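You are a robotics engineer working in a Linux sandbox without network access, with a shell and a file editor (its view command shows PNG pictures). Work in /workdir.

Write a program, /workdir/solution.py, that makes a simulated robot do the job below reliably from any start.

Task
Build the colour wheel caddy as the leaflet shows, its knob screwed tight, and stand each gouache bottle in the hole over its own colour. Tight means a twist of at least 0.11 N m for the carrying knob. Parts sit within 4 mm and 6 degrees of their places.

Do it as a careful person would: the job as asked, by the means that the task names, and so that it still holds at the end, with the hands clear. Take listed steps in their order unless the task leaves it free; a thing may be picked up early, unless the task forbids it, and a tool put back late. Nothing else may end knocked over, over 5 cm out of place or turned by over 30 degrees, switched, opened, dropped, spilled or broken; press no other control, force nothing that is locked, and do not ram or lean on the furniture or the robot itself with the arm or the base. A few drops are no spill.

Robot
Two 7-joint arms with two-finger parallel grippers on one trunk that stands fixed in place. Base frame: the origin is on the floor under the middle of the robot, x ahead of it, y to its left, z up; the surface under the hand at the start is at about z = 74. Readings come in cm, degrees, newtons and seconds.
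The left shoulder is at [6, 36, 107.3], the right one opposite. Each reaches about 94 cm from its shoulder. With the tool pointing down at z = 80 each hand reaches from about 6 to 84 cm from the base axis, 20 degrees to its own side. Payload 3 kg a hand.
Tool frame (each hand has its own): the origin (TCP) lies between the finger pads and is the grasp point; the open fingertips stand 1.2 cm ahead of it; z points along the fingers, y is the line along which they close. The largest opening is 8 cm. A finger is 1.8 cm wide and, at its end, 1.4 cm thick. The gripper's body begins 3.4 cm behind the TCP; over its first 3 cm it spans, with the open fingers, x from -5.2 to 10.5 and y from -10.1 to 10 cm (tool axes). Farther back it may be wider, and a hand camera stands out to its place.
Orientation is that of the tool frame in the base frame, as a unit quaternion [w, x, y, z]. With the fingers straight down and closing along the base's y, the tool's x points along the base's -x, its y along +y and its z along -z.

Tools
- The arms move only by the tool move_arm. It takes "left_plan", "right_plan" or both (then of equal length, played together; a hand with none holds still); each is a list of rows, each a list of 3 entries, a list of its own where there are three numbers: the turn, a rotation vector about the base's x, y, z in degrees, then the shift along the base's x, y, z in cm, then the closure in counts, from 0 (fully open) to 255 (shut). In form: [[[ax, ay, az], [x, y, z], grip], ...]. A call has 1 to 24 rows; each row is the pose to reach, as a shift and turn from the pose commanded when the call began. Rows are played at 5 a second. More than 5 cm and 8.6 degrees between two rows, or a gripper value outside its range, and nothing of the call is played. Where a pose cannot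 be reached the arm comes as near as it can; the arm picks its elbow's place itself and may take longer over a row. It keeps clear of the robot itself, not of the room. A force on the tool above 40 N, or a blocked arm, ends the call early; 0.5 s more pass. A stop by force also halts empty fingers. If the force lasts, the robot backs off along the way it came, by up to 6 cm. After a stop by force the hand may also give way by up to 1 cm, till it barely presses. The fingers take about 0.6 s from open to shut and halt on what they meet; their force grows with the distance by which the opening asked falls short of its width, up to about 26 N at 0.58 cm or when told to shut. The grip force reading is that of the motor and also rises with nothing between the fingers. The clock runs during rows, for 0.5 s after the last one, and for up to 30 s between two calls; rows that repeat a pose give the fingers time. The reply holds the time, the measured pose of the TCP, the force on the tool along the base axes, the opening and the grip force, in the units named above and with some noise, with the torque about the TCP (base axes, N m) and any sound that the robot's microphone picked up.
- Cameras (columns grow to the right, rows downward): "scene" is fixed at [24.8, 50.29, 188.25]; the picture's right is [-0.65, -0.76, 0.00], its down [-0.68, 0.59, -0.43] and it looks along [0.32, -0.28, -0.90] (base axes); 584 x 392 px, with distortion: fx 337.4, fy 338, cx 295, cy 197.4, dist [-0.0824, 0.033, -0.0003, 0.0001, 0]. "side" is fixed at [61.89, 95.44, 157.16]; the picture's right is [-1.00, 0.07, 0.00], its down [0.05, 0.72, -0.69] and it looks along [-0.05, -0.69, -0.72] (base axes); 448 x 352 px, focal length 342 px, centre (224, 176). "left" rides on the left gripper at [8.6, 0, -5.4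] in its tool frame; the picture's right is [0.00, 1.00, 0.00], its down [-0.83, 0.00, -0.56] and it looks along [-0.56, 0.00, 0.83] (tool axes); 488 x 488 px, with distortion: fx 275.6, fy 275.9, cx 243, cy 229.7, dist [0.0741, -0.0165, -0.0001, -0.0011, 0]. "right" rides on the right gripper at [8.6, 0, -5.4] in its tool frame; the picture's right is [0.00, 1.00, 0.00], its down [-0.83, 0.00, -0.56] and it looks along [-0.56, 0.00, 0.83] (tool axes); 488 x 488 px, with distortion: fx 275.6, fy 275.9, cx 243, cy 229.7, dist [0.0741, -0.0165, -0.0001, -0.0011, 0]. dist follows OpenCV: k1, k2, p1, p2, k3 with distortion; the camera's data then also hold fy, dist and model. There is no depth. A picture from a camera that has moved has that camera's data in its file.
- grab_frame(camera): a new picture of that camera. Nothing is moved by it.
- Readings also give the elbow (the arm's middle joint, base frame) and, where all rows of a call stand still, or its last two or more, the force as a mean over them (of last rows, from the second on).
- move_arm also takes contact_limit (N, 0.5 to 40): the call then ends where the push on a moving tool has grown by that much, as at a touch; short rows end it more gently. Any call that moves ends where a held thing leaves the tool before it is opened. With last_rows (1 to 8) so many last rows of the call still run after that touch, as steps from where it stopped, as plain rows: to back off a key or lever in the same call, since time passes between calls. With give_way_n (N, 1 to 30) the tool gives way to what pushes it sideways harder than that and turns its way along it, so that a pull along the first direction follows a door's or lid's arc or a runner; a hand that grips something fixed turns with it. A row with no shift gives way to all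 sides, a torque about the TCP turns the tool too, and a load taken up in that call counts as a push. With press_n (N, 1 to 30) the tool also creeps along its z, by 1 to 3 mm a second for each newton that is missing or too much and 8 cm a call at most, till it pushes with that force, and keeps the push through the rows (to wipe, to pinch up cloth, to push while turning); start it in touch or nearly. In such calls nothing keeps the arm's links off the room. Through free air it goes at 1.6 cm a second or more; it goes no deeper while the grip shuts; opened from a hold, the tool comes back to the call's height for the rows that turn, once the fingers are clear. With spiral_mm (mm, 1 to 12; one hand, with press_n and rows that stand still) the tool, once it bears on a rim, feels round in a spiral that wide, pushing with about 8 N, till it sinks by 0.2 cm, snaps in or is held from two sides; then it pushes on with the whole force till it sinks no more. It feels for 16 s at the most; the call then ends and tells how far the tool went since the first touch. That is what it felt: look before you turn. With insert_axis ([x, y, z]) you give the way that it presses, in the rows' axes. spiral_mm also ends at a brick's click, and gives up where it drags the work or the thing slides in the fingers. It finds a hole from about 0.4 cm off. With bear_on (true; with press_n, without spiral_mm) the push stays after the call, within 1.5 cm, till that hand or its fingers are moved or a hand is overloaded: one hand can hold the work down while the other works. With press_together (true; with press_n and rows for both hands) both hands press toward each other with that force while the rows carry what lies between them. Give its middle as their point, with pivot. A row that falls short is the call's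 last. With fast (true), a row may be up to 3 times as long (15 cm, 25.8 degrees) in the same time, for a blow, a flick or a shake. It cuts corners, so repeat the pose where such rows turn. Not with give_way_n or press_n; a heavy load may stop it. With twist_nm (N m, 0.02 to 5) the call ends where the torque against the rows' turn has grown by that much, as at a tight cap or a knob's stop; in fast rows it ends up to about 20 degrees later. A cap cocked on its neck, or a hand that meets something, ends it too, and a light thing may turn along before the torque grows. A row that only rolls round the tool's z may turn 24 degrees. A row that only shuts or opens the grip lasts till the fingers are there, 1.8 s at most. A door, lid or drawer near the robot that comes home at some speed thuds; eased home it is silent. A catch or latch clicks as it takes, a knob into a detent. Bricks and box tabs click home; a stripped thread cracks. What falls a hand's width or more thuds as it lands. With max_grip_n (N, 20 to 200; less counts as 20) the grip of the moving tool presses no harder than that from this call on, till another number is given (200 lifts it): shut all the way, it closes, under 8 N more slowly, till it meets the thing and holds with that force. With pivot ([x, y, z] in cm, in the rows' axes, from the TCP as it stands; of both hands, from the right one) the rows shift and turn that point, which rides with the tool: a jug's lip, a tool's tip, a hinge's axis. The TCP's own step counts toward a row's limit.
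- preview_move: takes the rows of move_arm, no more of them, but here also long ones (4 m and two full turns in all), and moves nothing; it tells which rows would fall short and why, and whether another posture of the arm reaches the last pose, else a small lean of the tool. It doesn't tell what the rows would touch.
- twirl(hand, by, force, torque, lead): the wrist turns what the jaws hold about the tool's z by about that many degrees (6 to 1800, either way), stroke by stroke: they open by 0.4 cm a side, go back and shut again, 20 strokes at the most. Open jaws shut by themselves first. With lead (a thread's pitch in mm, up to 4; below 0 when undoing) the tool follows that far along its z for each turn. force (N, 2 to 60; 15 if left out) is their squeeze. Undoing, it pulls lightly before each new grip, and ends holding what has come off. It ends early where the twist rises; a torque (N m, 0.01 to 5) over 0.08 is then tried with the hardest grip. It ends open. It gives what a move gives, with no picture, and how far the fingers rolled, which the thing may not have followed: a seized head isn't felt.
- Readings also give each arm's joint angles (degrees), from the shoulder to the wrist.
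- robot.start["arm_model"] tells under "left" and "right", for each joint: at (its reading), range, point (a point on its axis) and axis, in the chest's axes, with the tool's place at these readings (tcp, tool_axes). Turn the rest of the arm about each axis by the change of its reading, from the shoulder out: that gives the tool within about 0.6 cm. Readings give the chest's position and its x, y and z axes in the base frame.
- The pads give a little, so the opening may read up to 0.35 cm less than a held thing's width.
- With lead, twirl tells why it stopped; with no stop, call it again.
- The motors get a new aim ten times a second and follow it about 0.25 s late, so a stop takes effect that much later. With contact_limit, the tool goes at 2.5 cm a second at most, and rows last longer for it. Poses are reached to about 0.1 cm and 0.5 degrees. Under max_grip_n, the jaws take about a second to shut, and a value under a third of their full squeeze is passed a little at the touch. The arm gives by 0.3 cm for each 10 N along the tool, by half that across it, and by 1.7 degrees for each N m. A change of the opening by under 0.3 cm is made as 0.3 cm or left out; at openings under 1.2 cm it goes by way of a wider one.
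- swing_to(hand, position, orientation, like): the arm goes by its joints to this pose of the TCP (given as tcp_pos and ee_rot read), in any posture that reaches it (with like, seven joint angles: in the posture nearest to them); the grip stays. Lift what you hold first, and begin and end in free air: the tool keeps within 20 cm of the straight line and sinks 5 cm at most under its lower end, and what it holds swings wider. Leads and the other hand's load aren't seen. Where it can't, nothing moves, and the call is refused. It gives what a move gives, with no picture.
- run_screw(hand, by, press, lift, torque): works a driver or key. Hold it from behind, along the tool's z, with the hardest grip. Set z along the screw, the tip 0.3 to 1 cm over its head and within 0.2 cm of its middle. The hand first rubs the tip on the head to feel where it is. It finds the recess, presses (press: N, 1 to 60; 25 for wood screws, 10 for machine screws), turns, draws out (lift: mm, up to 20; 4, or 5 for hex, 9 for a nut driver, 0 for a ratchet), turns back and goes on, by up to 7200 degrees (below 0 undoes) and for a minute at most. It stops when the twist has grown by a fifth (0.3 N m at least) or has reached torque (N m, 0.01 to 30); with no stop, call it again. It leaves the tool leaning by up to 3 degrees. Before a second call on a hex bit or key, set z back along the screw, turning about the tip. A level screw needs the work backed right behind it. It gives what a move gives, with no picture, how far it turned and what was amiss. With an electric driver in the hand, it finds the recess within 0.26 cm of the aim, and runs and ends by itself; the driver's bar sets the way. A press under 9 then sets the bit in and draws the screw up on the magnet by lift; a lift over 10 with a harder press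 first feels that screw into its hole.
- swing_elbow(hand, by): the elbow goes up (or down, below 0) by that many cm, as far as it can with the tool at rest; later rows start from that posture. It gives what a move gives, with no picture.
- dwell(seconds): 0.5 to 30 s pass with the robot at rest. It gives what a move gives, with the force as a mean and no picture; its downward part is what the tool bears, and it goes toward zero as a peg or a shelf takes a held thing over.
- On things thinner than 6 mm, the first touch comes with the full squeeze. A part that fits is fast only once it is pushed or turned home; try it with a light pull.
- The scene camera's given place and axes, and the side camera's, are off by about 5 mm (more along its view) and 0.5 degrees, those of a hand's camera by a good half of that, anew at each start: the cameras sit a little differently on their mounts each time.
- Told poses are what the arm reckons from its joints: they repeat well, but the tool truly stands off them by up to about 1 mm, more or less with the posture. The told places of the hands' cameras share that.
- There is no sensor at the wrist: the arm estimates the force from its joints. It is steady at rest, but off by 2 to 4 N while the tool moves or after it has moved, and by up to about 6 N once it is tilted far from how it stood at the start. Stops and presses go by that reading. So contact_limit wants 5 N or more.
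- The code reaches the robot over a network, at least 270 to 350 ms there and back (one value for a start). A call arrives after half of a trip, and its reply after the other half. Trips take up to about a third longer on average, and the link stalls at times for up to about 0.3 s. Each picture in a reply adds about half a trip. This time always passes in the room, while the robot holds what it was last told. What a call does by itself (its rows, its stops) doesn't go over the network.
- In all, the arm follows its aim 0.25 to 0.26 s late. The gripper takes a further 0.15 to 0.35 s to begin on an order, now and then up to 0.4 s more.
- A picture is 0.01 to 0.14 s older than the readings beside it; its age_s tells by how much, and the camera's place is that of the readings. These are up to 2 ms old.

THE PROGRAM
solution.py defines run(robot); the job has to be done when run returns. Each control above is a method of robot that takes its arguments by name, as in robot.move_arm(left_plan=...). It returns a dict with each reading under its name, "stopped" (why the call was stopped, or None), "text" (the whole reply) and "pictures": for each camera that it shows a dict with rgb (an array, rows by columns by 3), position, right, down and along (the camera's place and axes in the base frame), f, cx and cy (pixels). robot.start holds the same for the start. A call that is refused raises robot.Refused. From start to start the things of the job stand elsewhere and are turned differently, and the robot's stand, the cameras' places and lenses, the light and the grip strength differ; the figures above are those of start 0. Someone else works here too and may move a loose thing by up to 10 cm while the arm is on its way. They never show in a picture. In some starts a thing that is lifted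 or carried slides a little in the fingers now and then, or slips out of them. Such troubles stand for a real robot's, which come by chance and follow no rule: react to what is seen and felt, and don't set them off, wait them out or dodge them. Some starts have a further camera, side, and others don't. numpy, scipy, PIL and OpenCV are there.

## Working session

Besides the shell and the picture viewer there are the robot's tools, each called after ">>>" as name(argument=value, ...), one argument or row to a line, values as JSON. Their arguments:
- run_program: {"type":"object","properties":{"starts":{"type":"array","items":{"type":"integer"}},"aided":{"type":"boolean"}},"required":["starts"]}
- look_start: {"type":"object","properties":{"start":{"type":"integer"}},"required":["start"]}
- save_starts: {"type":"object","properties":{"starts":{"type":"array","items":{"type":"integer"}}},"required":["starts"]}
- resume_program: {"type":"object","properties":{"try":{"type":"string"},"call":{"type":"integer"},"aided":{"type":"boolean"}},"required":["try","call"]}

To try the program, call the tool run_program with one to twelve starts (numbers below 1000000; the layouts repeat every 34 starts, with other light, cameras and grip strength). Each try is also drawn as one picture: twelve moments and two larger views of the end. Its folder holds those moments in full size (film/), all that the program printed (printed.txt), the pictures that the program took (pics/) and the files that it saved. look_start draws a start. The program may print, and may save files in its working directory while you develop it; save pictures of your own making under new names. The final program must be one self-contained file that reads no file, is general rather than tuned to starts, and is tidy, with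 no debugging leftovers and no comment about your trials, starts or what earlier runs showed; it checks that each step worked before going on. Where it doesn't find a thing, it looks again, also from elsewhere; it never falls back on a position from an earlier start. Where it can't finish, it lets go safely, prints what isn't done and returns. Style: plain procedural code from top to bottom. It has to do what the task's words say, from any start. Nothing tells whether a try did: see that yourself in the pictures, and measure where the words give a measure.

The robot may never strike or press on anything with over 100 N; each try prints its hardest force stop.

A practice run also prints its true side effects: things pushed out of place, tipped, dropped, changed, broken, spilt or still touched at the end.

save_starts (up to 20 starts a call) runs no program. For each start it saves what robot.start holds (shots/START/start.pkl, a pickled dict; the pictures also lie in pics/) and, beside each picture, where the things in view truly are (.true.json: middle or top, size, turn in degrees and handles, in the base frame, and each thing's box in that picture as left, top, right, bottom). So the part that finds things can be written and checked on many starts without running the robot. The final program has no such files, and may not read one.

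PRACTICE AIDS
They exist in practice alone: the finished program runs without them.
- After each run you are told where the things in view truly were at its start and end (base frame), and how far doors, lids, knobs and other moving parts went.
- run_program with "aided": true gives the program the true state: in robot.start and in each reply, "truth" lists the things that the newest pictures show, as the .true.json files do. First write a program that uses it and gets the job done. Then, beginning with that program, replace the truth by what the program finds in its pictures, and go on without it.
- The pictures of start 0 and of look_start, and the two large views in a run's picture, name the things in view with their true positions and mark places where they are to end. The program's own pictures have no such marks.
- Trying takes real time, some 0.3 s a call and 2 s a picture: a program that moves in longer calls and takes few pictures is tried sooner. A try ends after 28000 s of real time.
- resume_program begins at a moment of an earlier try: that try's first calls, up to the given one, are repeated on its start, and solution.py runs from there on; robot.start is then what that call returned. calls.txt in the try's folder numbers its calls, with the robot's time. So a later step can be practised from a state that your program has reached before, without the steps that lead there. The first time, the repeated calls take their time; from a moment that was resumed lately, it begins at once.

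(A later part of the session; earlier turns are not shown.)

>>> run_program(
  starts=[412,413,414,415,416,417,418,419,420,421,422,423],
  aided=false,
)

```text
start 412: the program ran to its end; ended at 1596 s after 823 calls; force stops 0; side effects: none; picture: runs/067_start412/film.png
truly, at the start (base frame, cm): colour wheel base middle [71.2, -0.3, 79.1], turned -96.0 degrees; spacer pillar middle [61.4, 34.4, 77.2], turned 52.0 degrees; spacer pillar middle [53.0, 20.1, 76.7], turned -49.0 degrees; spacer pillar middle [57.4, 19.3, 76.7], turned -127.0 degrees; spacer pillar middle [56.1, 6.0, 76.7], turned 89.0 degrees; guide plate middle [78.0, 25.9, 75.6], turned 71.0 degrees; red gouache bottle middle [75.8, -44.4, 76.0], turned 11.0 degrees; orange gouache bottle middle [82.8, -16.0, 79.3], turned 41.0 degrees; yellow gouache bottle middle [76.5, -27.1, 79.3], turned -179.0 degrees; green gouache bottle middle [67.1, -34.9, 79.3], turned -46.0 degrees; teal gouache bottle middle [66.6, -17.7, 79.3], turned -96.0 degrees; blue gouache bottle middle [75.3, -18.2, 79.3], turned -105.0 degrees; purple gouache bottle middle [93.1, -32.1, 75.5], turned -95.0 degrees; pink gouache bottle middle [71.7, -26.1, 79.3], turned -108.0 degrees; carrying knob middle [58.2, -25.1, 76.1], turned 111.0 degrees; caddy project board middle [73.0, -0.5, 74.9], turned -96.0 degrees
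truly, at the end (base frame, cm): colour wheel base middle [69.2, -0.3, 79.1], turned -95.0 degrees; spacer pillar middle [71.2, -2.7, 78.5], turned -20.0 degrees; spacer pillar middle [71.6, 1.8, 78.5], turned -144.0 degrees; spacer pillar middle [66.7, -2.4, 78.5], turned 128.0 degrees; spacer pillar middle [67.1, 2.1, 78.5], turned 120.0 degrees; guide plate middle [69.2, -0.3, 81.4], turned -4.0 degrees; red gouache bottle middle [75.6, -0.8, 80.5], turned 119.0 degrees; orange gouache bottle middle [74.1, 3.9, 80.5], turned -24.0 degrees; yellow gouache bottle middle [69.6, 6.1, 80.5], turned -78.0 degrees; green gouache bottle middle [65.0, 4.6, 80.5], turned 113.0 degrees; teal gouache bottle middle [62.8, 0.2, 80.5], turned -86.0 degrees; blue gouache bottle middle [64.3, -4.5, 80.5], turned -50.0 degrees; purple gouache bottle middle [68.7, -6.7, 80.5], turned 99.0 degrees; pink gouache bottle middle [73.3, -5.1, 80.5], turned -52.0 degrees; carrying knob middle [69.2, -0.3, 85.5], turned -147.0 degrees
Mishap: a bottle nearby may have moved
Mishap: the bottle is not where it was
The caddy is built and filled.

start 413: the program ran to its end; ended at 1483 s after 790 calls; force stops 0; side effects: none; picture: runs/067_start413/film.png
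truly, at the start (base frame, cm): colour wheel base middle [66.8, 13.9, 80.0], turned -87.0 degrees; spacer pillar middle [53.0, 54.3, 77.4], turned 47.0 degrees; spacer pillar middle [57.9, 49.5, 78.0], turned -154.0 degrees; spacer pillar middle [51.7, 41.5, 78.0], turned 50.0 degrees; spacer pillar middle [39.8, 21.1, 77.4], turned -44.0 degrees; guide plate middle [73.1, 45.1, 76.3], turned -151.0 degrees; red gouache bottle middle [85.9, -15.8, 80.2], turned 128.0 degrees; orange gouache bottle middle [76.9, -5.9, 80.2], turned -171.0 degrees; yellow gouache bottle middle [79.8, -22.1, 80.2], turned -140.0 degrees; green gouache bottle middle [67.3, -23.9, 80.2], turned -101.0 degrees; teal gouache bottle middle [70.8, -8.9, 80.2], turned -157.0 degrees; blue gouache bottle middle [85.1, 8.7, 80.2], turned -88.0 degrees; purple gouache bottle middle [78.3, -14.2, 80.2], turned -120.0 degrees; pink gouache bottle middle [93.1, -31.5, 76.2], turned -174.0 degrees; carrying knob middle [65.4, -18.5, 76.8], turned -37.0 degrees; caddy project board middle [68.8, 14.0, 75.5], turned -87.0 degrees
truly, at the end (base frame, cm): colour wheel base middle [66.8, 13.9, 80.0], turned -80.0 degrees; spacer pillar middle [64.0, 15.7, 79.4], turned 32.0 degrees; spacer pillar middle [68.6, 16.6, 79.4], turned -154.0 degrees; spacer pillar middle [69.6, 12.0, 79.4], turned -4.0 degrees; spacer pillar middle [64.9, 11.1, 79.4], turned -68.0 degrees; guide plate middle [66.8, 13.8, 82.4], turned -169.0 degrees; red gouache bottle middle [73.4, 15.1, 81.5], turned 150.0 degrees; orange gouache bottle middle [70.6, 19.3, 81.5], turned 79.0 degrees; yellow gouache bottle middle [65.5, 20.5, 81.5], turned -173.0 degrees; green gouache bottle middle [61.2, 17.7, 81.5], turned -92.0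 degrees; teal gouache bottle middle [60.1, 12.6, 81.5], turned -128.0 degrees; blue gouache bottle middle [63.0, 8.3, 81.5], turned -3.0 degrees; purple gouache bottle middle [68.0, 7.2, 81.5], turned -80.0 degrees; pink gouache bottle middle [72.3, 10.0, 81.5], turned -50.0 degrees; carrying knob middle [66.8, 13.9, 86.8], turned 53.0 degrees
The caddy is built and filled.

start 414: the program ran to its end; ended at 1714 s after 827 calls; force stops 0; side effects: none; picture: runs/067_start414/film.png
truly, at the start (base frame, cm): colour wheel base middle [64.6, -1.7, 79.8], turned -87.0 degrees; spacer pillar middle [33.0, 36.7, 77.2], turned 19.0 degrees; spacer pillar middle [43.0, 21.5, 77.2], turned -143.0 degrees; spacer pillar middle [46.9, 24.0, 77.2], turned 30.0 degrees; spacer pillar middle [48.3, 3.5, 77.2], turned 82.0 degrees; guide plate middle [65.3, 27.9, 76.1], turned -177.0 degrees; red gouache bottle middle [91.5, -36.1, 76.0], turned -85.0 degrees; orange gouache bottle middle [79.4, -16.9, 80.0], turned -42.0 degrees; yellow gouache bottle middle [62.4, -19.4, 80.0], turned 173.0 degrees; green gouache bottle middle [72.1, -31.2, 80.0], turned 104.0 degrees; teal gouache bottle middle [73.0, -25.6, 80.0], turned 62.0 degrees; blue gouache bottle middle [81.3, -1.5, 80.0], turned -158.0 degrees; purple gouache bottle middle [66.3, -26.1, 80.0], turned 86.0 degrees; pink gouache bottle middle [65.8, -31.3, 80.0], turned 60.0 degrees; carrying knob middle [59.3, -26.4, 76.7], turned 50.0 degrees; caddy project board middle [66.1, 1.5, 75.4], turned -87.0 degrees
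truly, at the end (base frame, cm): colour wheel base middle [64.6, -1.7, 79.8], turned -86.0 degrees; spacer pillar middle [62.4, -4.2, 79.2], turned -81.0 degrees; spacer pillar middle [62.1, 0.5, 79.2], turned 72.0 degrees; spacer pillar middle [66.8, 0.8, 79.2], turned 74.0 degrees; spacer pillar middle [67.1, -3.9, 79.2], turned 17.0 degrees; guide plate middle [64.6, -1.8, 82.3], turned -176.0 degrees; red gouache bottle middle [71.3, -1.2, 81.3], turned 107.0 degrees; orange gouache bottle middle [68.9, 3.4, 81.3], turned -113.0 degrees; yellow gouache bottle middle [64.1, 4.9, 81.3], turned 178.0 degrees; green gouache bottle middle [59.5, 2.7, 81.3], turned -98.0 degrees; teal gouache bottle middle [57.9, -2.2, 81.3], turned 112.0 degrees; blue gouache bottle middle [60.2, -6.8, 81.3], turned -180.0 degrees; purple gouache bottle middle [65.1, -8.4, 81.3], turned 22.0 degrees; pink gouache bottle middle [69.7, -6.1, 81.3], turned -165.0 degrees; carrying knob middle [64.6, -1.7, 86.6], turned 104.0 degrees
Mishap: the bottle has slipped out of the fingers
Mishap: the bottle has slipped out of the fingers
The caddy is built and filled.

start 415: the program ran to its end; ended at 1513 s after 804 calls; force stops 0; side effects: none; picture: runs/067_start415/film.png
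truly, at the start (base frame, cm): colour wheel base middle [64.3, 10.0, 79.2], turned -85.0 degrees; spacer pillar middle [40.2, 43.8, 76.7], turned -158.0 degrees; spacer pillar middle [58.9, 23.0, 77.3], turned -179.0 degrees; spacer pillar middle [57.3, 46.9, 77.3], turned -55.0 degrees; spacer pillar middle [42.4, 16.0, 76.7], turned 7.0 degrees; guide plate middle [66.7, 36.3, 75.6], turned -85.0 degrees; red gouache bottle middle [66.4, -24.8, 79.4], turned 128.0 degrees; orange gouache bottle middle [81.8, 7.6, 79.4], turned 77.0 degrees; yellow gouache bottle middle [68.8, -17.3, 79.4], turned 72.0 degrees; green gouache bottle middle [93.0, -23.2, 75.5], turned -82.0 degrees; teal gouache bottle middle [63.2, -8.8, 79.4], turned -85.0 degrees; blue gouache bottle middle [80.5, 2.0, 79.4], turned 174.0 degrees; purple gouache bottle middle [75.3, -34.2, 76.9], turned -161.0 degrees; pink gouache bottle middle [74.4, -12.7, 79.4], turned 69.0 degrees; carrying knob middle [51.6, -11.0, 75.9], turned -143.0 degrees; caddy project board middle [66.3, 10.2, 74.8], turned -85.0 degrees
truly, at the end (base frame, cm): colour wheel base middle [64.5, 10.0, 79.2], turned -84.0 degrees; spacer pillar middle [66.6, 12.5, 78.6], turned -158.0 degrees; spacer pillar middle [62.4, 7.5, 78.6], turned 156.0 degrees; spacer pillar middle [67.0, 7.9, 78.6], turned -134.0 degrees; spacer pillar middle [61.9, 12.1, 78.6], turned -167.0 degrees; guide plate middle [64.5, 10.0, 81.7], turned -85.0 degrees; red gouache bottle middle [71.1, 10.6, 80.7], turned 28.0 degrees; orange gouache bottle middle [68.8, 15.1, 80.7], turned -37.0 degrees; yellow gouache bottle middle [63.8, 16.6, 80.7], turned 47.0 degrees; green gouache bottle middle [59.4, 14.2, 80.7], turned -134.0 degrees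; teal gouache bottle middle [57.9, 9.4, 80.7], turned -65.0 degrees; blue gouache bottle middle [60.3, 4.8, 80.7], turned -106.0 degrees; purple gouache bottle middle [65.2, 3.3, 80.7], turned 65.0 degrees; pink gouache bottle middle [69.6, 5.7, 80.7], turned 149.0 degrees; carrying knob middle [64.5, 10.0, 85.9], turned -156.0 degrees
Mishap: the bottle has slipped out of the fingers
The caddy is built and filled.

start 416: the program ran to its end; ended at 1766 s after 902 calls; force stops 0; side effects: none; picture: runs/067_start416/film.png
truly, at the start (base frame, cm): colour wheel base middle [75.0, 2.0, 78.8], turned 84.0 degrees; spacer pillar middle [58.7, 48.1, 76.3], turned -147.0 degrees; spacer pillar middle [62.0, 27.7, 76.9], turned 108.0 degrees; spacer pillar middle [69.6, 38.0, 76.9], turned -34.0 degrees; spacer pillar middle [54.5, 13.1, 76.3], turned 88.0 degrees; guide plate middle [85.3, 33.5, 75.3], turned 177.0 degrees; red gouache bottle middle [80.9, -23.1, 79.0], turned -10.0 degrees; orange gouache bottle middle [91.1, 5.4, 79.0], turned -135.0 degrees; yellow gouache bottle middle [86.3, -29.5, 79.0], turned -49.0 degrees; green gouache bottle middle [92.0, -42.3, 75.2], turned 1.0 degrees; teal gouache bottle middle [80.5, -29.3, 79.0], turned -140.0 degrees; blue gouache bottle middle [74.4, -16.8, 79.0], turned -7.0 degrees; purple gouache bottle middle [68.9, -18.1, 79.0], turned 167.0 degrees; pink gouache bottle middle [69.3, -30.5, 79.0], turned -10.0 degrees; carrying knob middle [59.9, -17.8, 75.8], turned -30.0 degrees; caddy project board middle [75.3, 3.7, 74.5], turned -95.0 degrees
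truly, at the end (base frame, cm): colour wheel base middle [75.1, 1.9, 78.8], turned 85.0 degrees; spacer pillar middle [77.1, -0.5, 78.2], turned 108.0 degrees; spacer pillar middle [73.0, 4.3, 78.2], turned -102.0 degrees; spacer pillar middle [72.7, -0.2, 78.2], turned -143.0 degrees; spacer pillar middle [77.5, 4.0, 78.2], turned 28.0 degrees; guide plate middle [75.1, 1.9, 81.1], turned 85.0 degrees; red gouache bottle middle [68.7, 2.4, 80.2], turned 31.0 degrees; orange gouache bottle middle [70.2, -2.3, 80.2], turned 178.0 degrees; yellow gouache bottle middle [74.5, -4.5, 80.2], turned -39.0 degrees; green gouache bottle middle [79.2, -3.0, 80.2], turned 58.0 degrees; teal gouache bottle middle [81.4, 1.4, 80.2], turned -78.0 degrees; blue gouache bottle middle [79.9, 6.1, 80.2], turned -92.0 degrees; purple gouache bottle middle [75.6, 8.3, 80.2], turned 101.0 degrees; pink gouache bottle middle [70.9, 6.8, 80.2], turned 15.0 degrees; carrying knob middle [75.1, 1.9, 85.3], turned 86.0 degrees
Mishap: the bottle slid to the fingertips and was put back
Mishap: the bottle has slipped out of the fingers
Mishap: the bottle has slipped out of the fingers
Mishap: the bottle has slipped out of the fingers
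The caddy is built and filled.

start 417: the program ran to its end; ended at 1634 s after 819 calls; force stops 0; side effects: none; picture: runs/067_start417/film.png
truly, at the start (base frame, cm): colour wheel base middle [68.5, 6.3, 79.8], turned -117.0 degrees; spacer pillar middle [58.2, 46.8, 77.3], turned -1.0 degrees; spacer pillar middle [68.7, 46.2, 75.3], turned 174.0 degrees; spacer pillar middle [65.3, 31.0, 77.9], turned -120.0 degrees; spacer pillar middle [48.0, -4.3, 77.3], turned 64.0 degrees; guide plate middle [76.3, 29.3, 76.2], turned -97.0 degrees; red gouache bottle middle [62.7, -30.8, 80.0], turned 104.0 degrees; orange gouache bottle middle [85.4, -3.9, 80.0], turned 29.0 degrees; yellow gouache bottle middle [69.7, -30.1, 80.0], turned -30.0 degrees; green gouache bottle middle [89.8, -32.6, 76.1], turned -96.0 degrees; teal gouache bottle middle [63.4, -13.1, 80.0], turned -97.0 degrees; blue gouache bottle middle [81.8, -18.8, 80.0], turned -24.0 degrees; purple gouache bottle middle [64.1, -22.8, 80.0], turned 78.0 degrees; pink gouache bottle middle [71.2, -20.3, 80.0], turned 36.0 degrees; carrying knob middle [57.6, -15.4, 76.7], turned -83.0 degrees; caddy project board middle [70.4, 4.4, 75.5], turned -97.0 degrees
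truly, at the end (base frame, cm): colour wheel base middle [68.5, 6.3, 79.8], turned -116.0 degrees; spacer pillar middle [69.6, 3.2, 79.2], turned -107.0 degrees; spacer pillar middle [71.6, 7.4, 79.2], turned -157.0 degrees; spacer pillar middle [67.5, 9.4, 79.2], turned -127.0 degrees; spacer pillar middle [65.5, 5.2, 79.2], turned -128.0 degrees; guide plate middle [68.6, 6.3, 82.2], turned -116.0 degrees; red gouache bottle middle [74.5, 3.4, 81.2], turned -162.0 degrees; orange gouache bottle middle [74.8, 8.4, 81.2], turned -108.0 degrees; yellow gouache bottle middle [71.5, 12.2, 81.2], turned 83.0 degrees; green gouache bottle middle [66.4, 12.5, 81.2], turned -32.0 degrees; teal gouache bottle middle [62.7, 9.2, 81.2], turned -138.0 degrees; blue gouache bottle middle [62.3, 4.2, 81.2], turned -5.0 degrees; purple gouache bottle middle [65.6, 0.5, 81.2], turned 81.0 degrees; pink gouache bottle middle [70.7, 0.1, 81.2], turned 115.0 degrees; carrying knob middle [68.5, 6.3, 86.3], turned -42.0 degrees
The caddy is built and filled.

start 418: the program ran to its end; ended at 1443 s after 766 calls; force stops 0; side effects: none; picture: runs/067_start418/film.png
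truly, at the start (base frame, cm): colour wheel base middle [76.6, 11.7, 78.4], turned -99.0 degrees; spacer pillar middle [53.3, 53.3, 75.9], turned 142.0 degrees; spacer pillar middle [47.4, 30.4, 75.9], turned 98.0 degrees; spacer pillar middle [39.9, 30.7, 75.9], turned 128.0 degrees; spacer pillar middle [62.6, 26.9, 76.5], turned 146.0 degrees; guide plate middle [72.3, 48.1, 74.9], turned 83.0 degrees; red gouache bottle middle [88.2, -35.3, 74.8], turned 12.0 degrees; orange gouache bottle middle [85.4, -6.8, 78.6], turned 74.0 degrees; yellow gouache bottle middle [83.6, -12.4, 78.6], turned -28.0 degrees; green gouache bottle middle [83.8, -21.2, 78.6], turned -41.0 degrees; teal gouache bottle middle [66.2, -7.8, 78.6], turned -91.0 degrees; blue gouache bottle middle [76.5, -3.5, 78.6], turned -150.0 degrees; purple gouache bottle middle [67.6, -26.1, 78.6], turned -64.0 degrees; pink gouache bottle middle [73.0, -14.8, 78.6], turned 9.0 degrees; carrying knob middle [48.3, -17.3, 74.8], turned 16.0 degrees; painted t-shirt middle [75.8, -43.7, 76.5], its own corners (two of the hem, then the upper outer ends) [[75.4, -35.8, 73.4], [76.2, -43.0, 73.4], [65.9, -48.4, 73.4], [83.5, -38.3, 73.4]], the middle of its top edge [73.4, -52.0, 73.8], 20% lying open
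truly, at the end (base frame, cm): colour wheel base middle [74.6, 12.9, 78.4], turned -98.0 degrees; spacer pillar middle [72.7, 15.5, 77.8], turned -91.0 degrees; spacer pillar middle [76.5, 10.3, 77.8], turned 19.0 degrees; spacer pillar middle [72.0, 11.0, 77.8], turned 55.0 degrees; spacer pillar middle [77.2, 14.9, 77.8], turned -132.0 degrees; guide plate middle [74.6, 12.9, 80.8], turned -8.0 degrees; red gouache bottle middle [81.0, 12.1, 79.8], turned 96.0 degrees; orange gouache bottle middle [79.8, 16.8, 79.8], turned -174.0 degrees; yellow gouache bottle middle [75.5, 19.4, 79.8], turned -37.0 degrees; green gouache bottle middle [70.7, 18.1, 79.8], turned -54.0 degrees; teal gouache bottle middle [68.2, 13.8, 79.8], turned -83.0 degrees; blue gouache bottle middle [69.4, 9.1, 79.8], turned -153.0 degrees; purple gouache bottle middle [73.7, 6.6, 79.8], turned -42.0 degrees; pink gouache bottle middle [78.5, 7.7, 79.8], turned 106.0 degrees; carrying knob middle [74.6, 12.9, 84.9], turned 37.0 degrees
The caddy is built and filled.

start 419: the program ran to its end; ended at 1489 s after 777 calls; force stops 0; side effects: none; picture: runs/067_start419/film.png
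truly, at the start (base frame, cm): colour wheel base middle [64.3, 1.8, 79.4], turned -180.0 degrees; spacer pillar middle [40.5, 38.0, 76.8], turned 36.0 degrees; spacer pillar middle [47.3, 17.2, 76.8], turned 137.0 degrees; spacer pillar middle [55.9, 40.9, 74.8], turned 10.0 degrees; spacer pillar middle [44.7, 1.7, 76.8], turned 4.0 degrees; guide plate middle [70.3, 32.1, 75.7], turned 176.0 degrees; red gouache bottle middle [71.7, -47.4, 76.3], turned -9.0 degrees; orange gouache bottle middle [78.3, 9.1, 79.6], turned 69.0 degrees; yellow gouache bottle middle [63.5, -28.4, 79.6], turned -86.0 degrees; green gouache bottle middle [76.9, -40.6, 79.6], turned -95.0 degrees; teal gouache bottle middle [71.7, -35.7, 79.6], turned -127.0 degrees; blue gouache bottle middle [76.8, -22.3, 79.6], turned 124.0 degrees; purple gouache bottle middle [85.6, -32.6, 79.6], turned -149.0 degrees; pink gouache bottle middle [76.0, -27.7, 79.6], turned -8.0 degrees; carrying knob middle [47.9, -21.4, 75.6], turned 93.0 degrees; caddy project board middle [66.6, -1.7, 74.9], turned -86.0 degrees
truly, at the end (base frame, cm): colour wheel base middle [64.4, 1.9, 79.4], turned -179.0 degrees; spacer pillar middle [66.7, 4.3, 78.8], turned 77.0 degrees; spacer pillar middle [62.0, -0.6, 78.8], turned 119.0 degrees; spacer pillar middle [66.8, -0.5, 78.8], turned 2.0 degrees; spacer pillar middle [61.9, 4.2, 78.8], turned 75.0 degrees; guide plate middle [64.4, 1.8, 81.9], turned 91.0 degrees; red gouache bottle middle [64.5, -4.9, 80.9], turned 163.0 degrees; orange gouache bottle middle [69.3, -2.9, 80.9], turned 100.0 degrees; yellow gouache bottle middle [71.2, 2.0, 80.9], turned 36.0 degrees; green gouache bottle middle [69.1, 6.7, 80.9], turned 105.0 degrees; teal gouache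 bottle middle [64.3, 8.7, 80.9], turned 9.0 degrees; blue gouache bottle middle [59.5, 6.5, 80.9], turned -116.0 degrees; purple gouache bottle middle [57.6, 1.8, 80.9], turned -148.0 degrees; pink gouache bottle middle [59.7, -3.0, 80.9], turned -37.0 degrees; carrying knob middle [64.4, 1.9, 86.2], turned -170.0 degrees
Mishap: the bottle has slipped out of the fingers
The caddy is built and filled.

start 420: the program ran to its end; ended at 1430 s after 779 calls; force stops 0; side effects: none; picture: runs/067_start420/film.png
truly, at the start (base frame, cm): colour wheel base middle [70.6, 14.7, 80.0], turned -175.0 degrees; spacer pillar middle [54.5, 51.7, 77.6], turned 54.0 degrees; spacer pillar middle [39.9, 32.4, 77.6], turned 103.0 degrees; spacer pillar middle [39.9, 40.2, 77.6], turned 80.0 degrees; spacer pillar middle [47.7, 12.8, 77.6], turned 137.0 degrees; guide plate middle [67.6, 40.7, 76.5], turned 89.0 degrees; red gouache bottle middle [74.7, -27.2, 79.6], turned 38.0 degrees; orange gouache bottle middle [75.1, -3.5, 80.2], turned 128.0 degrees; yellow gouache bottle middle [74.7, -21.0, 80.2], turned 164.0 degrees; green gouache bottle middle [65.8, -18.6, 80.2], turned -117.0 degrees; teal gouache bottle middle [81.8, -16.2, 80.2], turned 175.0 degrees; blue gouache bottle middle [62.6, -3.7, 80.2], turned -144.0 degrees; purple gouache bottle middle [62.0, -32.0, 76.4], turned -177.0 degrees; pink gouache bottle middle [88.5, -17.7, 79.6], turned -28.0 degrees; carrying knob middle [55.1, -10.4, 77.0], turned 56.0 degrees; caddy project board middle [65.6, 12.8, 75.8], turned -89.0 degrees
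truly, at the end (base frame, cm): colour wheel base middle [67.9, 14.6, 80.0], turned -174.0 degrees; spacer pillar middle [70.4, 12.6, 79.4], turned -25.0 degrees; spacer pillar middle [69.9, 17.1, 79.4], turned 120.0 degrees; spacer pillar middle [65.9, 12.1, 79.4], turned -24.0 degrees; spacer pillar middle [65.4, 16.6, 79.4], turned -32.0 degrees; guide plate middle [67.9, 14.6, 82.4], turned 6.0 degrees; red gouache bottle middle [68.6, 8.2, 81.4], turned 60.0 degrees; orange gouache bottle middle [72.9, 10.6, 81.4], turned -107.0 degrees; yellow gouache bottle middle [74.3, 15.3, 81.4], turned -159.0 degrees; green gouache bottle middle [71.9, 19.7, 81.4], turned 114.0 degrees; teal gouache bottle middle [67.2, 21.0, 81.4], turned 141.0 degrees; blue gouache bottle middle [62.8, 18.6, 81.4], turned 13.0 degrees; purple gouache bottle middle [61.5, 13.9, 81.4], turned -96.0 degrees; pink gouache bottle middle [63.8, 9.6, 81.4], turned -27.0 degrees; carrying knob middle [67.9, 14.6, 86.5], turned -175.0 degrees
The caddy is built and filled.

start 421: the program ran to its end; ended at 1431 s after 750 calls; force stops 0; side effects: none; picture: runs/067_start421/film.png
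truly, at the start (base frame, cm): colour wheel base middle [62.7, -6.1, 78.5], turned -77.0 degrees; spacer pillar middle [53.6, 37.0, 76.0], turned 83.0 degrees; spacer pillar middle [48.3, 19.7, 76.0], turned 140.0 degrees; spacer pillar middle [44.2, 11.4, 76.0], turned -167.0 degrees; spacer pillar middle [43.7, -21.2, 76.0], turned 115.0 degrees; guide plate middle [68.7, 26.5, 74.9], turned -119.0 degrees; red gouache bottle middle [64.9, -38.8, 78.7], turned -98.0 degrees; orange gouache bottle middle [78.3, -21.4, 78.7], turned 165.0 degrees; yellow gouache bottle middle [58.1, -27.1, 78.7], turned -97.0 degrees; green gouache bottle middle [71.9, -39.3, 78.7], turned -160.0 degrees; teal gouache bottle middle [85.5, -39.0, 74.8], turned 85.0 degrees; blue gouache bottle middle [63.6, -23.4, 78.7], turned -21.0 degrees; purple gouache bottle middle [78.4, -45.1, 78.7], turned 117.0 degrees; pink gouache bottle middle [62.3, -46.7, 78.7], turned 69.0 degrees; carrying knob middle [52.6, -42.5, 75.4], turned -93.0 degrees; caddy project board middle [64.3, -8.2, 74.1], turned -93.0 degrees
truly, at the end (base frame, cm): colour wheel base middle [62.7, -6.1, 78.5], turned -76.0 degrees; spacer pillar middle [59.9, -4.4, 77.9], turned -128.0 degrees; spacer pillar middle [65.6, -7.8, 77.9], turned -109.0 degrees; spacer pillar middle [61.1, -8.9, 77.9], turned 167.0 degrees; spacer pillar middle [64.4, -3.2, 77.9], turned 164.0 degrees; guide plate middle [62.7, -6.1, 80.9], turned -165.0 degrees; red gouache bottle middle [69.1, -4.4, 79.9], turned -83.0 degrees; orange gouache bottle middle [66.1, -0.3, 79.9], turned 24.0 degrees; yellow gouache bottle middle [61.1, 0.4, 79.9], turned -112.0 degrees; green gouache bottle middle [57.0, -2.7, 79.9], turned 36.0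 degrees; teal gouache bottle middle [56.3, -7.8, 79.9], turned 53.0 degrees; blue gouache bottle middle [59.4, -11.8, 79.9], turned -5.0 degrees; purple gouache bottle middle [64.4, -12.4, 79.9], turned -139.0 degrees; pink gouache bottle middle [68.4, -9.5, 79.9], turned -173.0 degrees; carrying knob middle [62.7, -6.1, 85.1], turned 106.0 degrees
The caddy is built and filled.

start 422: the program ran to its end; ended at 1205 s after 647 calls; force stops 0; side effects: none; picture: runs/067_start422/film.png
truly, at the start (base frame, cm): colour wheel base middle [71.2, -6.8, 78.3], turned -91.0 degrees; spacer pillar middle [49.1, 25.8, 75.8], turned 148.0 degrees; spacer pillar middle [55.8, 18.5, 75.8], turned 27.0 degrees; spacer pillar middle [65.2, 29.4, 76.4], turned -114.0 degrees; spacer pillar middle [49.4, 0.4, 75.8], turned 101.0 degrees; guide plate middle [79.8, 21.9, 74.8], turned 0.0 degrees; red gouache bottle middle [67.6, -37.3, 78.5], turned -15.0 degrees; orange gouache bottle middle [85.4, -28.3, 78.5], turned -72.0 degrees; yellow gouache bottle middle [72.9, -37.7, 78.5], turned 8.0 degrees; green gouache bottle middle [72.4, -43.9, 78.5], turned 76.0 degrees; teal gouache bottle middle [67.9, -25.0, 78.5], turned -91.0 degrees; blue gouache bottle middle [88.6, -22.8, 78.5], turned -136.0 degrees; purple gouache bottle middle [69.1, -30.8, 78.5], turned 165.0 degrees; pink gouache bottle middle [88.1, -39.6, 78.5], turned -77.0 degrees; carrying knob middle [52.6, -24.1, 74.7], turned 76.0 degrees; caddy project board middle [73.1, -6.9, 74.0], turned -91.0 degrees
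truly, at the end (base frame, cm): colour wheel base middle [71.3, -6.8, 78.3], turned -90.0 degrees; spacer pillar middle [69.0, -4.5, 77.7], turned -47.0 degrees; spacer pillar middle [73.7, -4.5, 77.7], turned -33.0 degrees; spacer pillar middle [73.6, -9.1, 77.7], turned -38.0 degrees; spacer pillar middle [69.0, -9.0, 77.7], turned 51.0 degrees; guide plate middle [71.4, -6.8, 80.7], turned 0.0 degrees; red gouache bottle middle [77.9, -6.7, 79.7], turned -16.0 degrees; orange gouache bottle middle [75.9, -2.1, 79.7], turned -27.0 degrees; yellow gouache bottle middle [71.3, -0.2, 79.7], turned 144.0 degrees; green gouache bottle middle [66.7, -2.2, 79.7], turned -104.0 degrees; teal gouache bottle middle [64.8, -6.8, 79.7], turned -61.0 degrees; blue gouache bottle middle [66.7, -11.3, 79.7], turned -122.0 degrees; purple gouache bottle middle [71.3, -13.3, 79.7], turned -164.0 degrees; pink gouache bottle middle [75.9, -11.4, 79.7], turned 42.0 degrees; carrying knob middle [71.3, -6.8, 84.8], turned -6.0 degrees
The caddy is built and filled.

start 423: the program ran to its end; ended at 1323 s after 682 calls; force stops 0; side effects: none; picture: runs/067_start423/film.png
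truly, at the start (base frame, cm): colour wheel base middle [65.5, -4.4, 78.4], turned -81.0 degrees; spacer pillar middle [46.9, 32.4, 73.9], turned 91.0 degrees; spacer pillar middle [41.6, 16.9, 75.9], turned 170.0 degrees; spacer pillar middle [58.2, 23.8, 76.4], turned -152.0 degrees; spacer pillar middle [50.1, 14.5, 75.9], turned 175.0 degrees; guide plate middle [69.5, 25.4, 74.8], turned -86.0 degrees; red gouache bottle middle [71.8, -22.1, 78.6], turned -31.0 degrees; orange gouache bottle middle [85.0, -6.9, 78.6], turned -17.0 degrees; yellow gouache bottle middle [79.9, -33.1, 78.6], turned -179.0 degrees; green gouache bottle middle [68.1, -34.7, 78.6], turned -132.0 degrees; teal gouache bottle middle [80.3, -26.9, 78.6], turned -68.0 degrees; blue gouache bottle middle [81.1, 7.5, 78.6], turned -98.0 degrees; purple gouache bottle middle [87.3, -40.0, 78.0], turned 88.0 degrees; pink gouache bottle middle [75.2, -40.7, 78.0], turned 168.0 degrees; carrying knob middle [56.4, -26.1, 75.3], turned 90.0 degrees; caddy project board middle [68.6, -0.2, 74.0], turned -86.0 degrees
truly, at the end (base frame, cm): colour wheel base middle [66.1, -3.9, 78.4], turned -78.0 degrees; spacer pillar middle [63.3, -2.1, 77.8], turned 4.0 degrees; spacer pillar middle [68.8, -5.7, 77.8], turned -108.0 degrees; spacer pillar middle [64.3, -6.6, 77.8], turned 145.0 degrees; spacer pillar middle [67.9, -1.2, 77.8], turned -108.0 degrees; guide plate middle [66.1, -3.9, 80.7], turned -78.0 degrees; red gouache bottle middle [72.5, -2.6, 79.8], turned 11.0 degrees; orange gouache bottle middle [69.7, 1.5, 79.8], turned -130.0 degrees; yellow gouache bottle middle [64.8, 2.6, 79.8], turned -169.0 degrees; green gouache bottle middle [60.6, -0.3, 79.8], turned 58.0 degrees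; teal gouache bottle middle [59.6, -5.2, 79.8], turned -40.0 degrees; blue gouache bottle middle [62.5, -9.4, 79.8], turned 21.0 degrees; purple gouache bottle middle [67.4, -10.3, 79.8], turned -176.0 degrees; pink gouache bottle middle [71.5, -7.4, 79.8], turned -88.0 degrees; carrying knob middle [66.1, -3.9, 84.9], turned -148.0 degrees
The caddy is built and filled.
```

View /workdir/runs/067_start416/film.png

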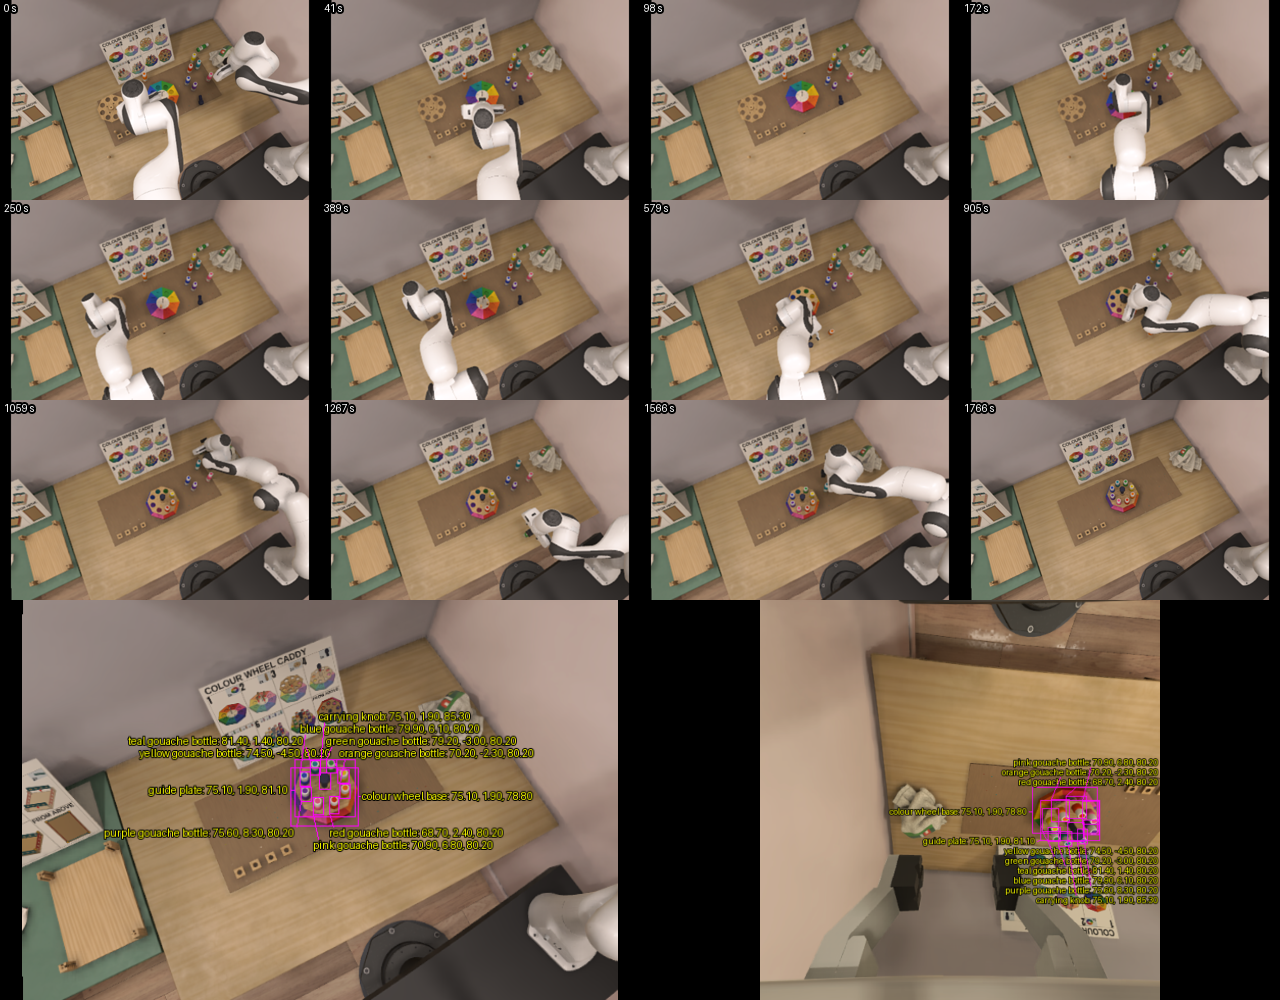

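```bash
cd /workdir && cmp solution.py final_v2.py && echo same && df -h /workdir | tail -1
```

```text
same
/dev/vda        252G   41G   41G  50% /
```

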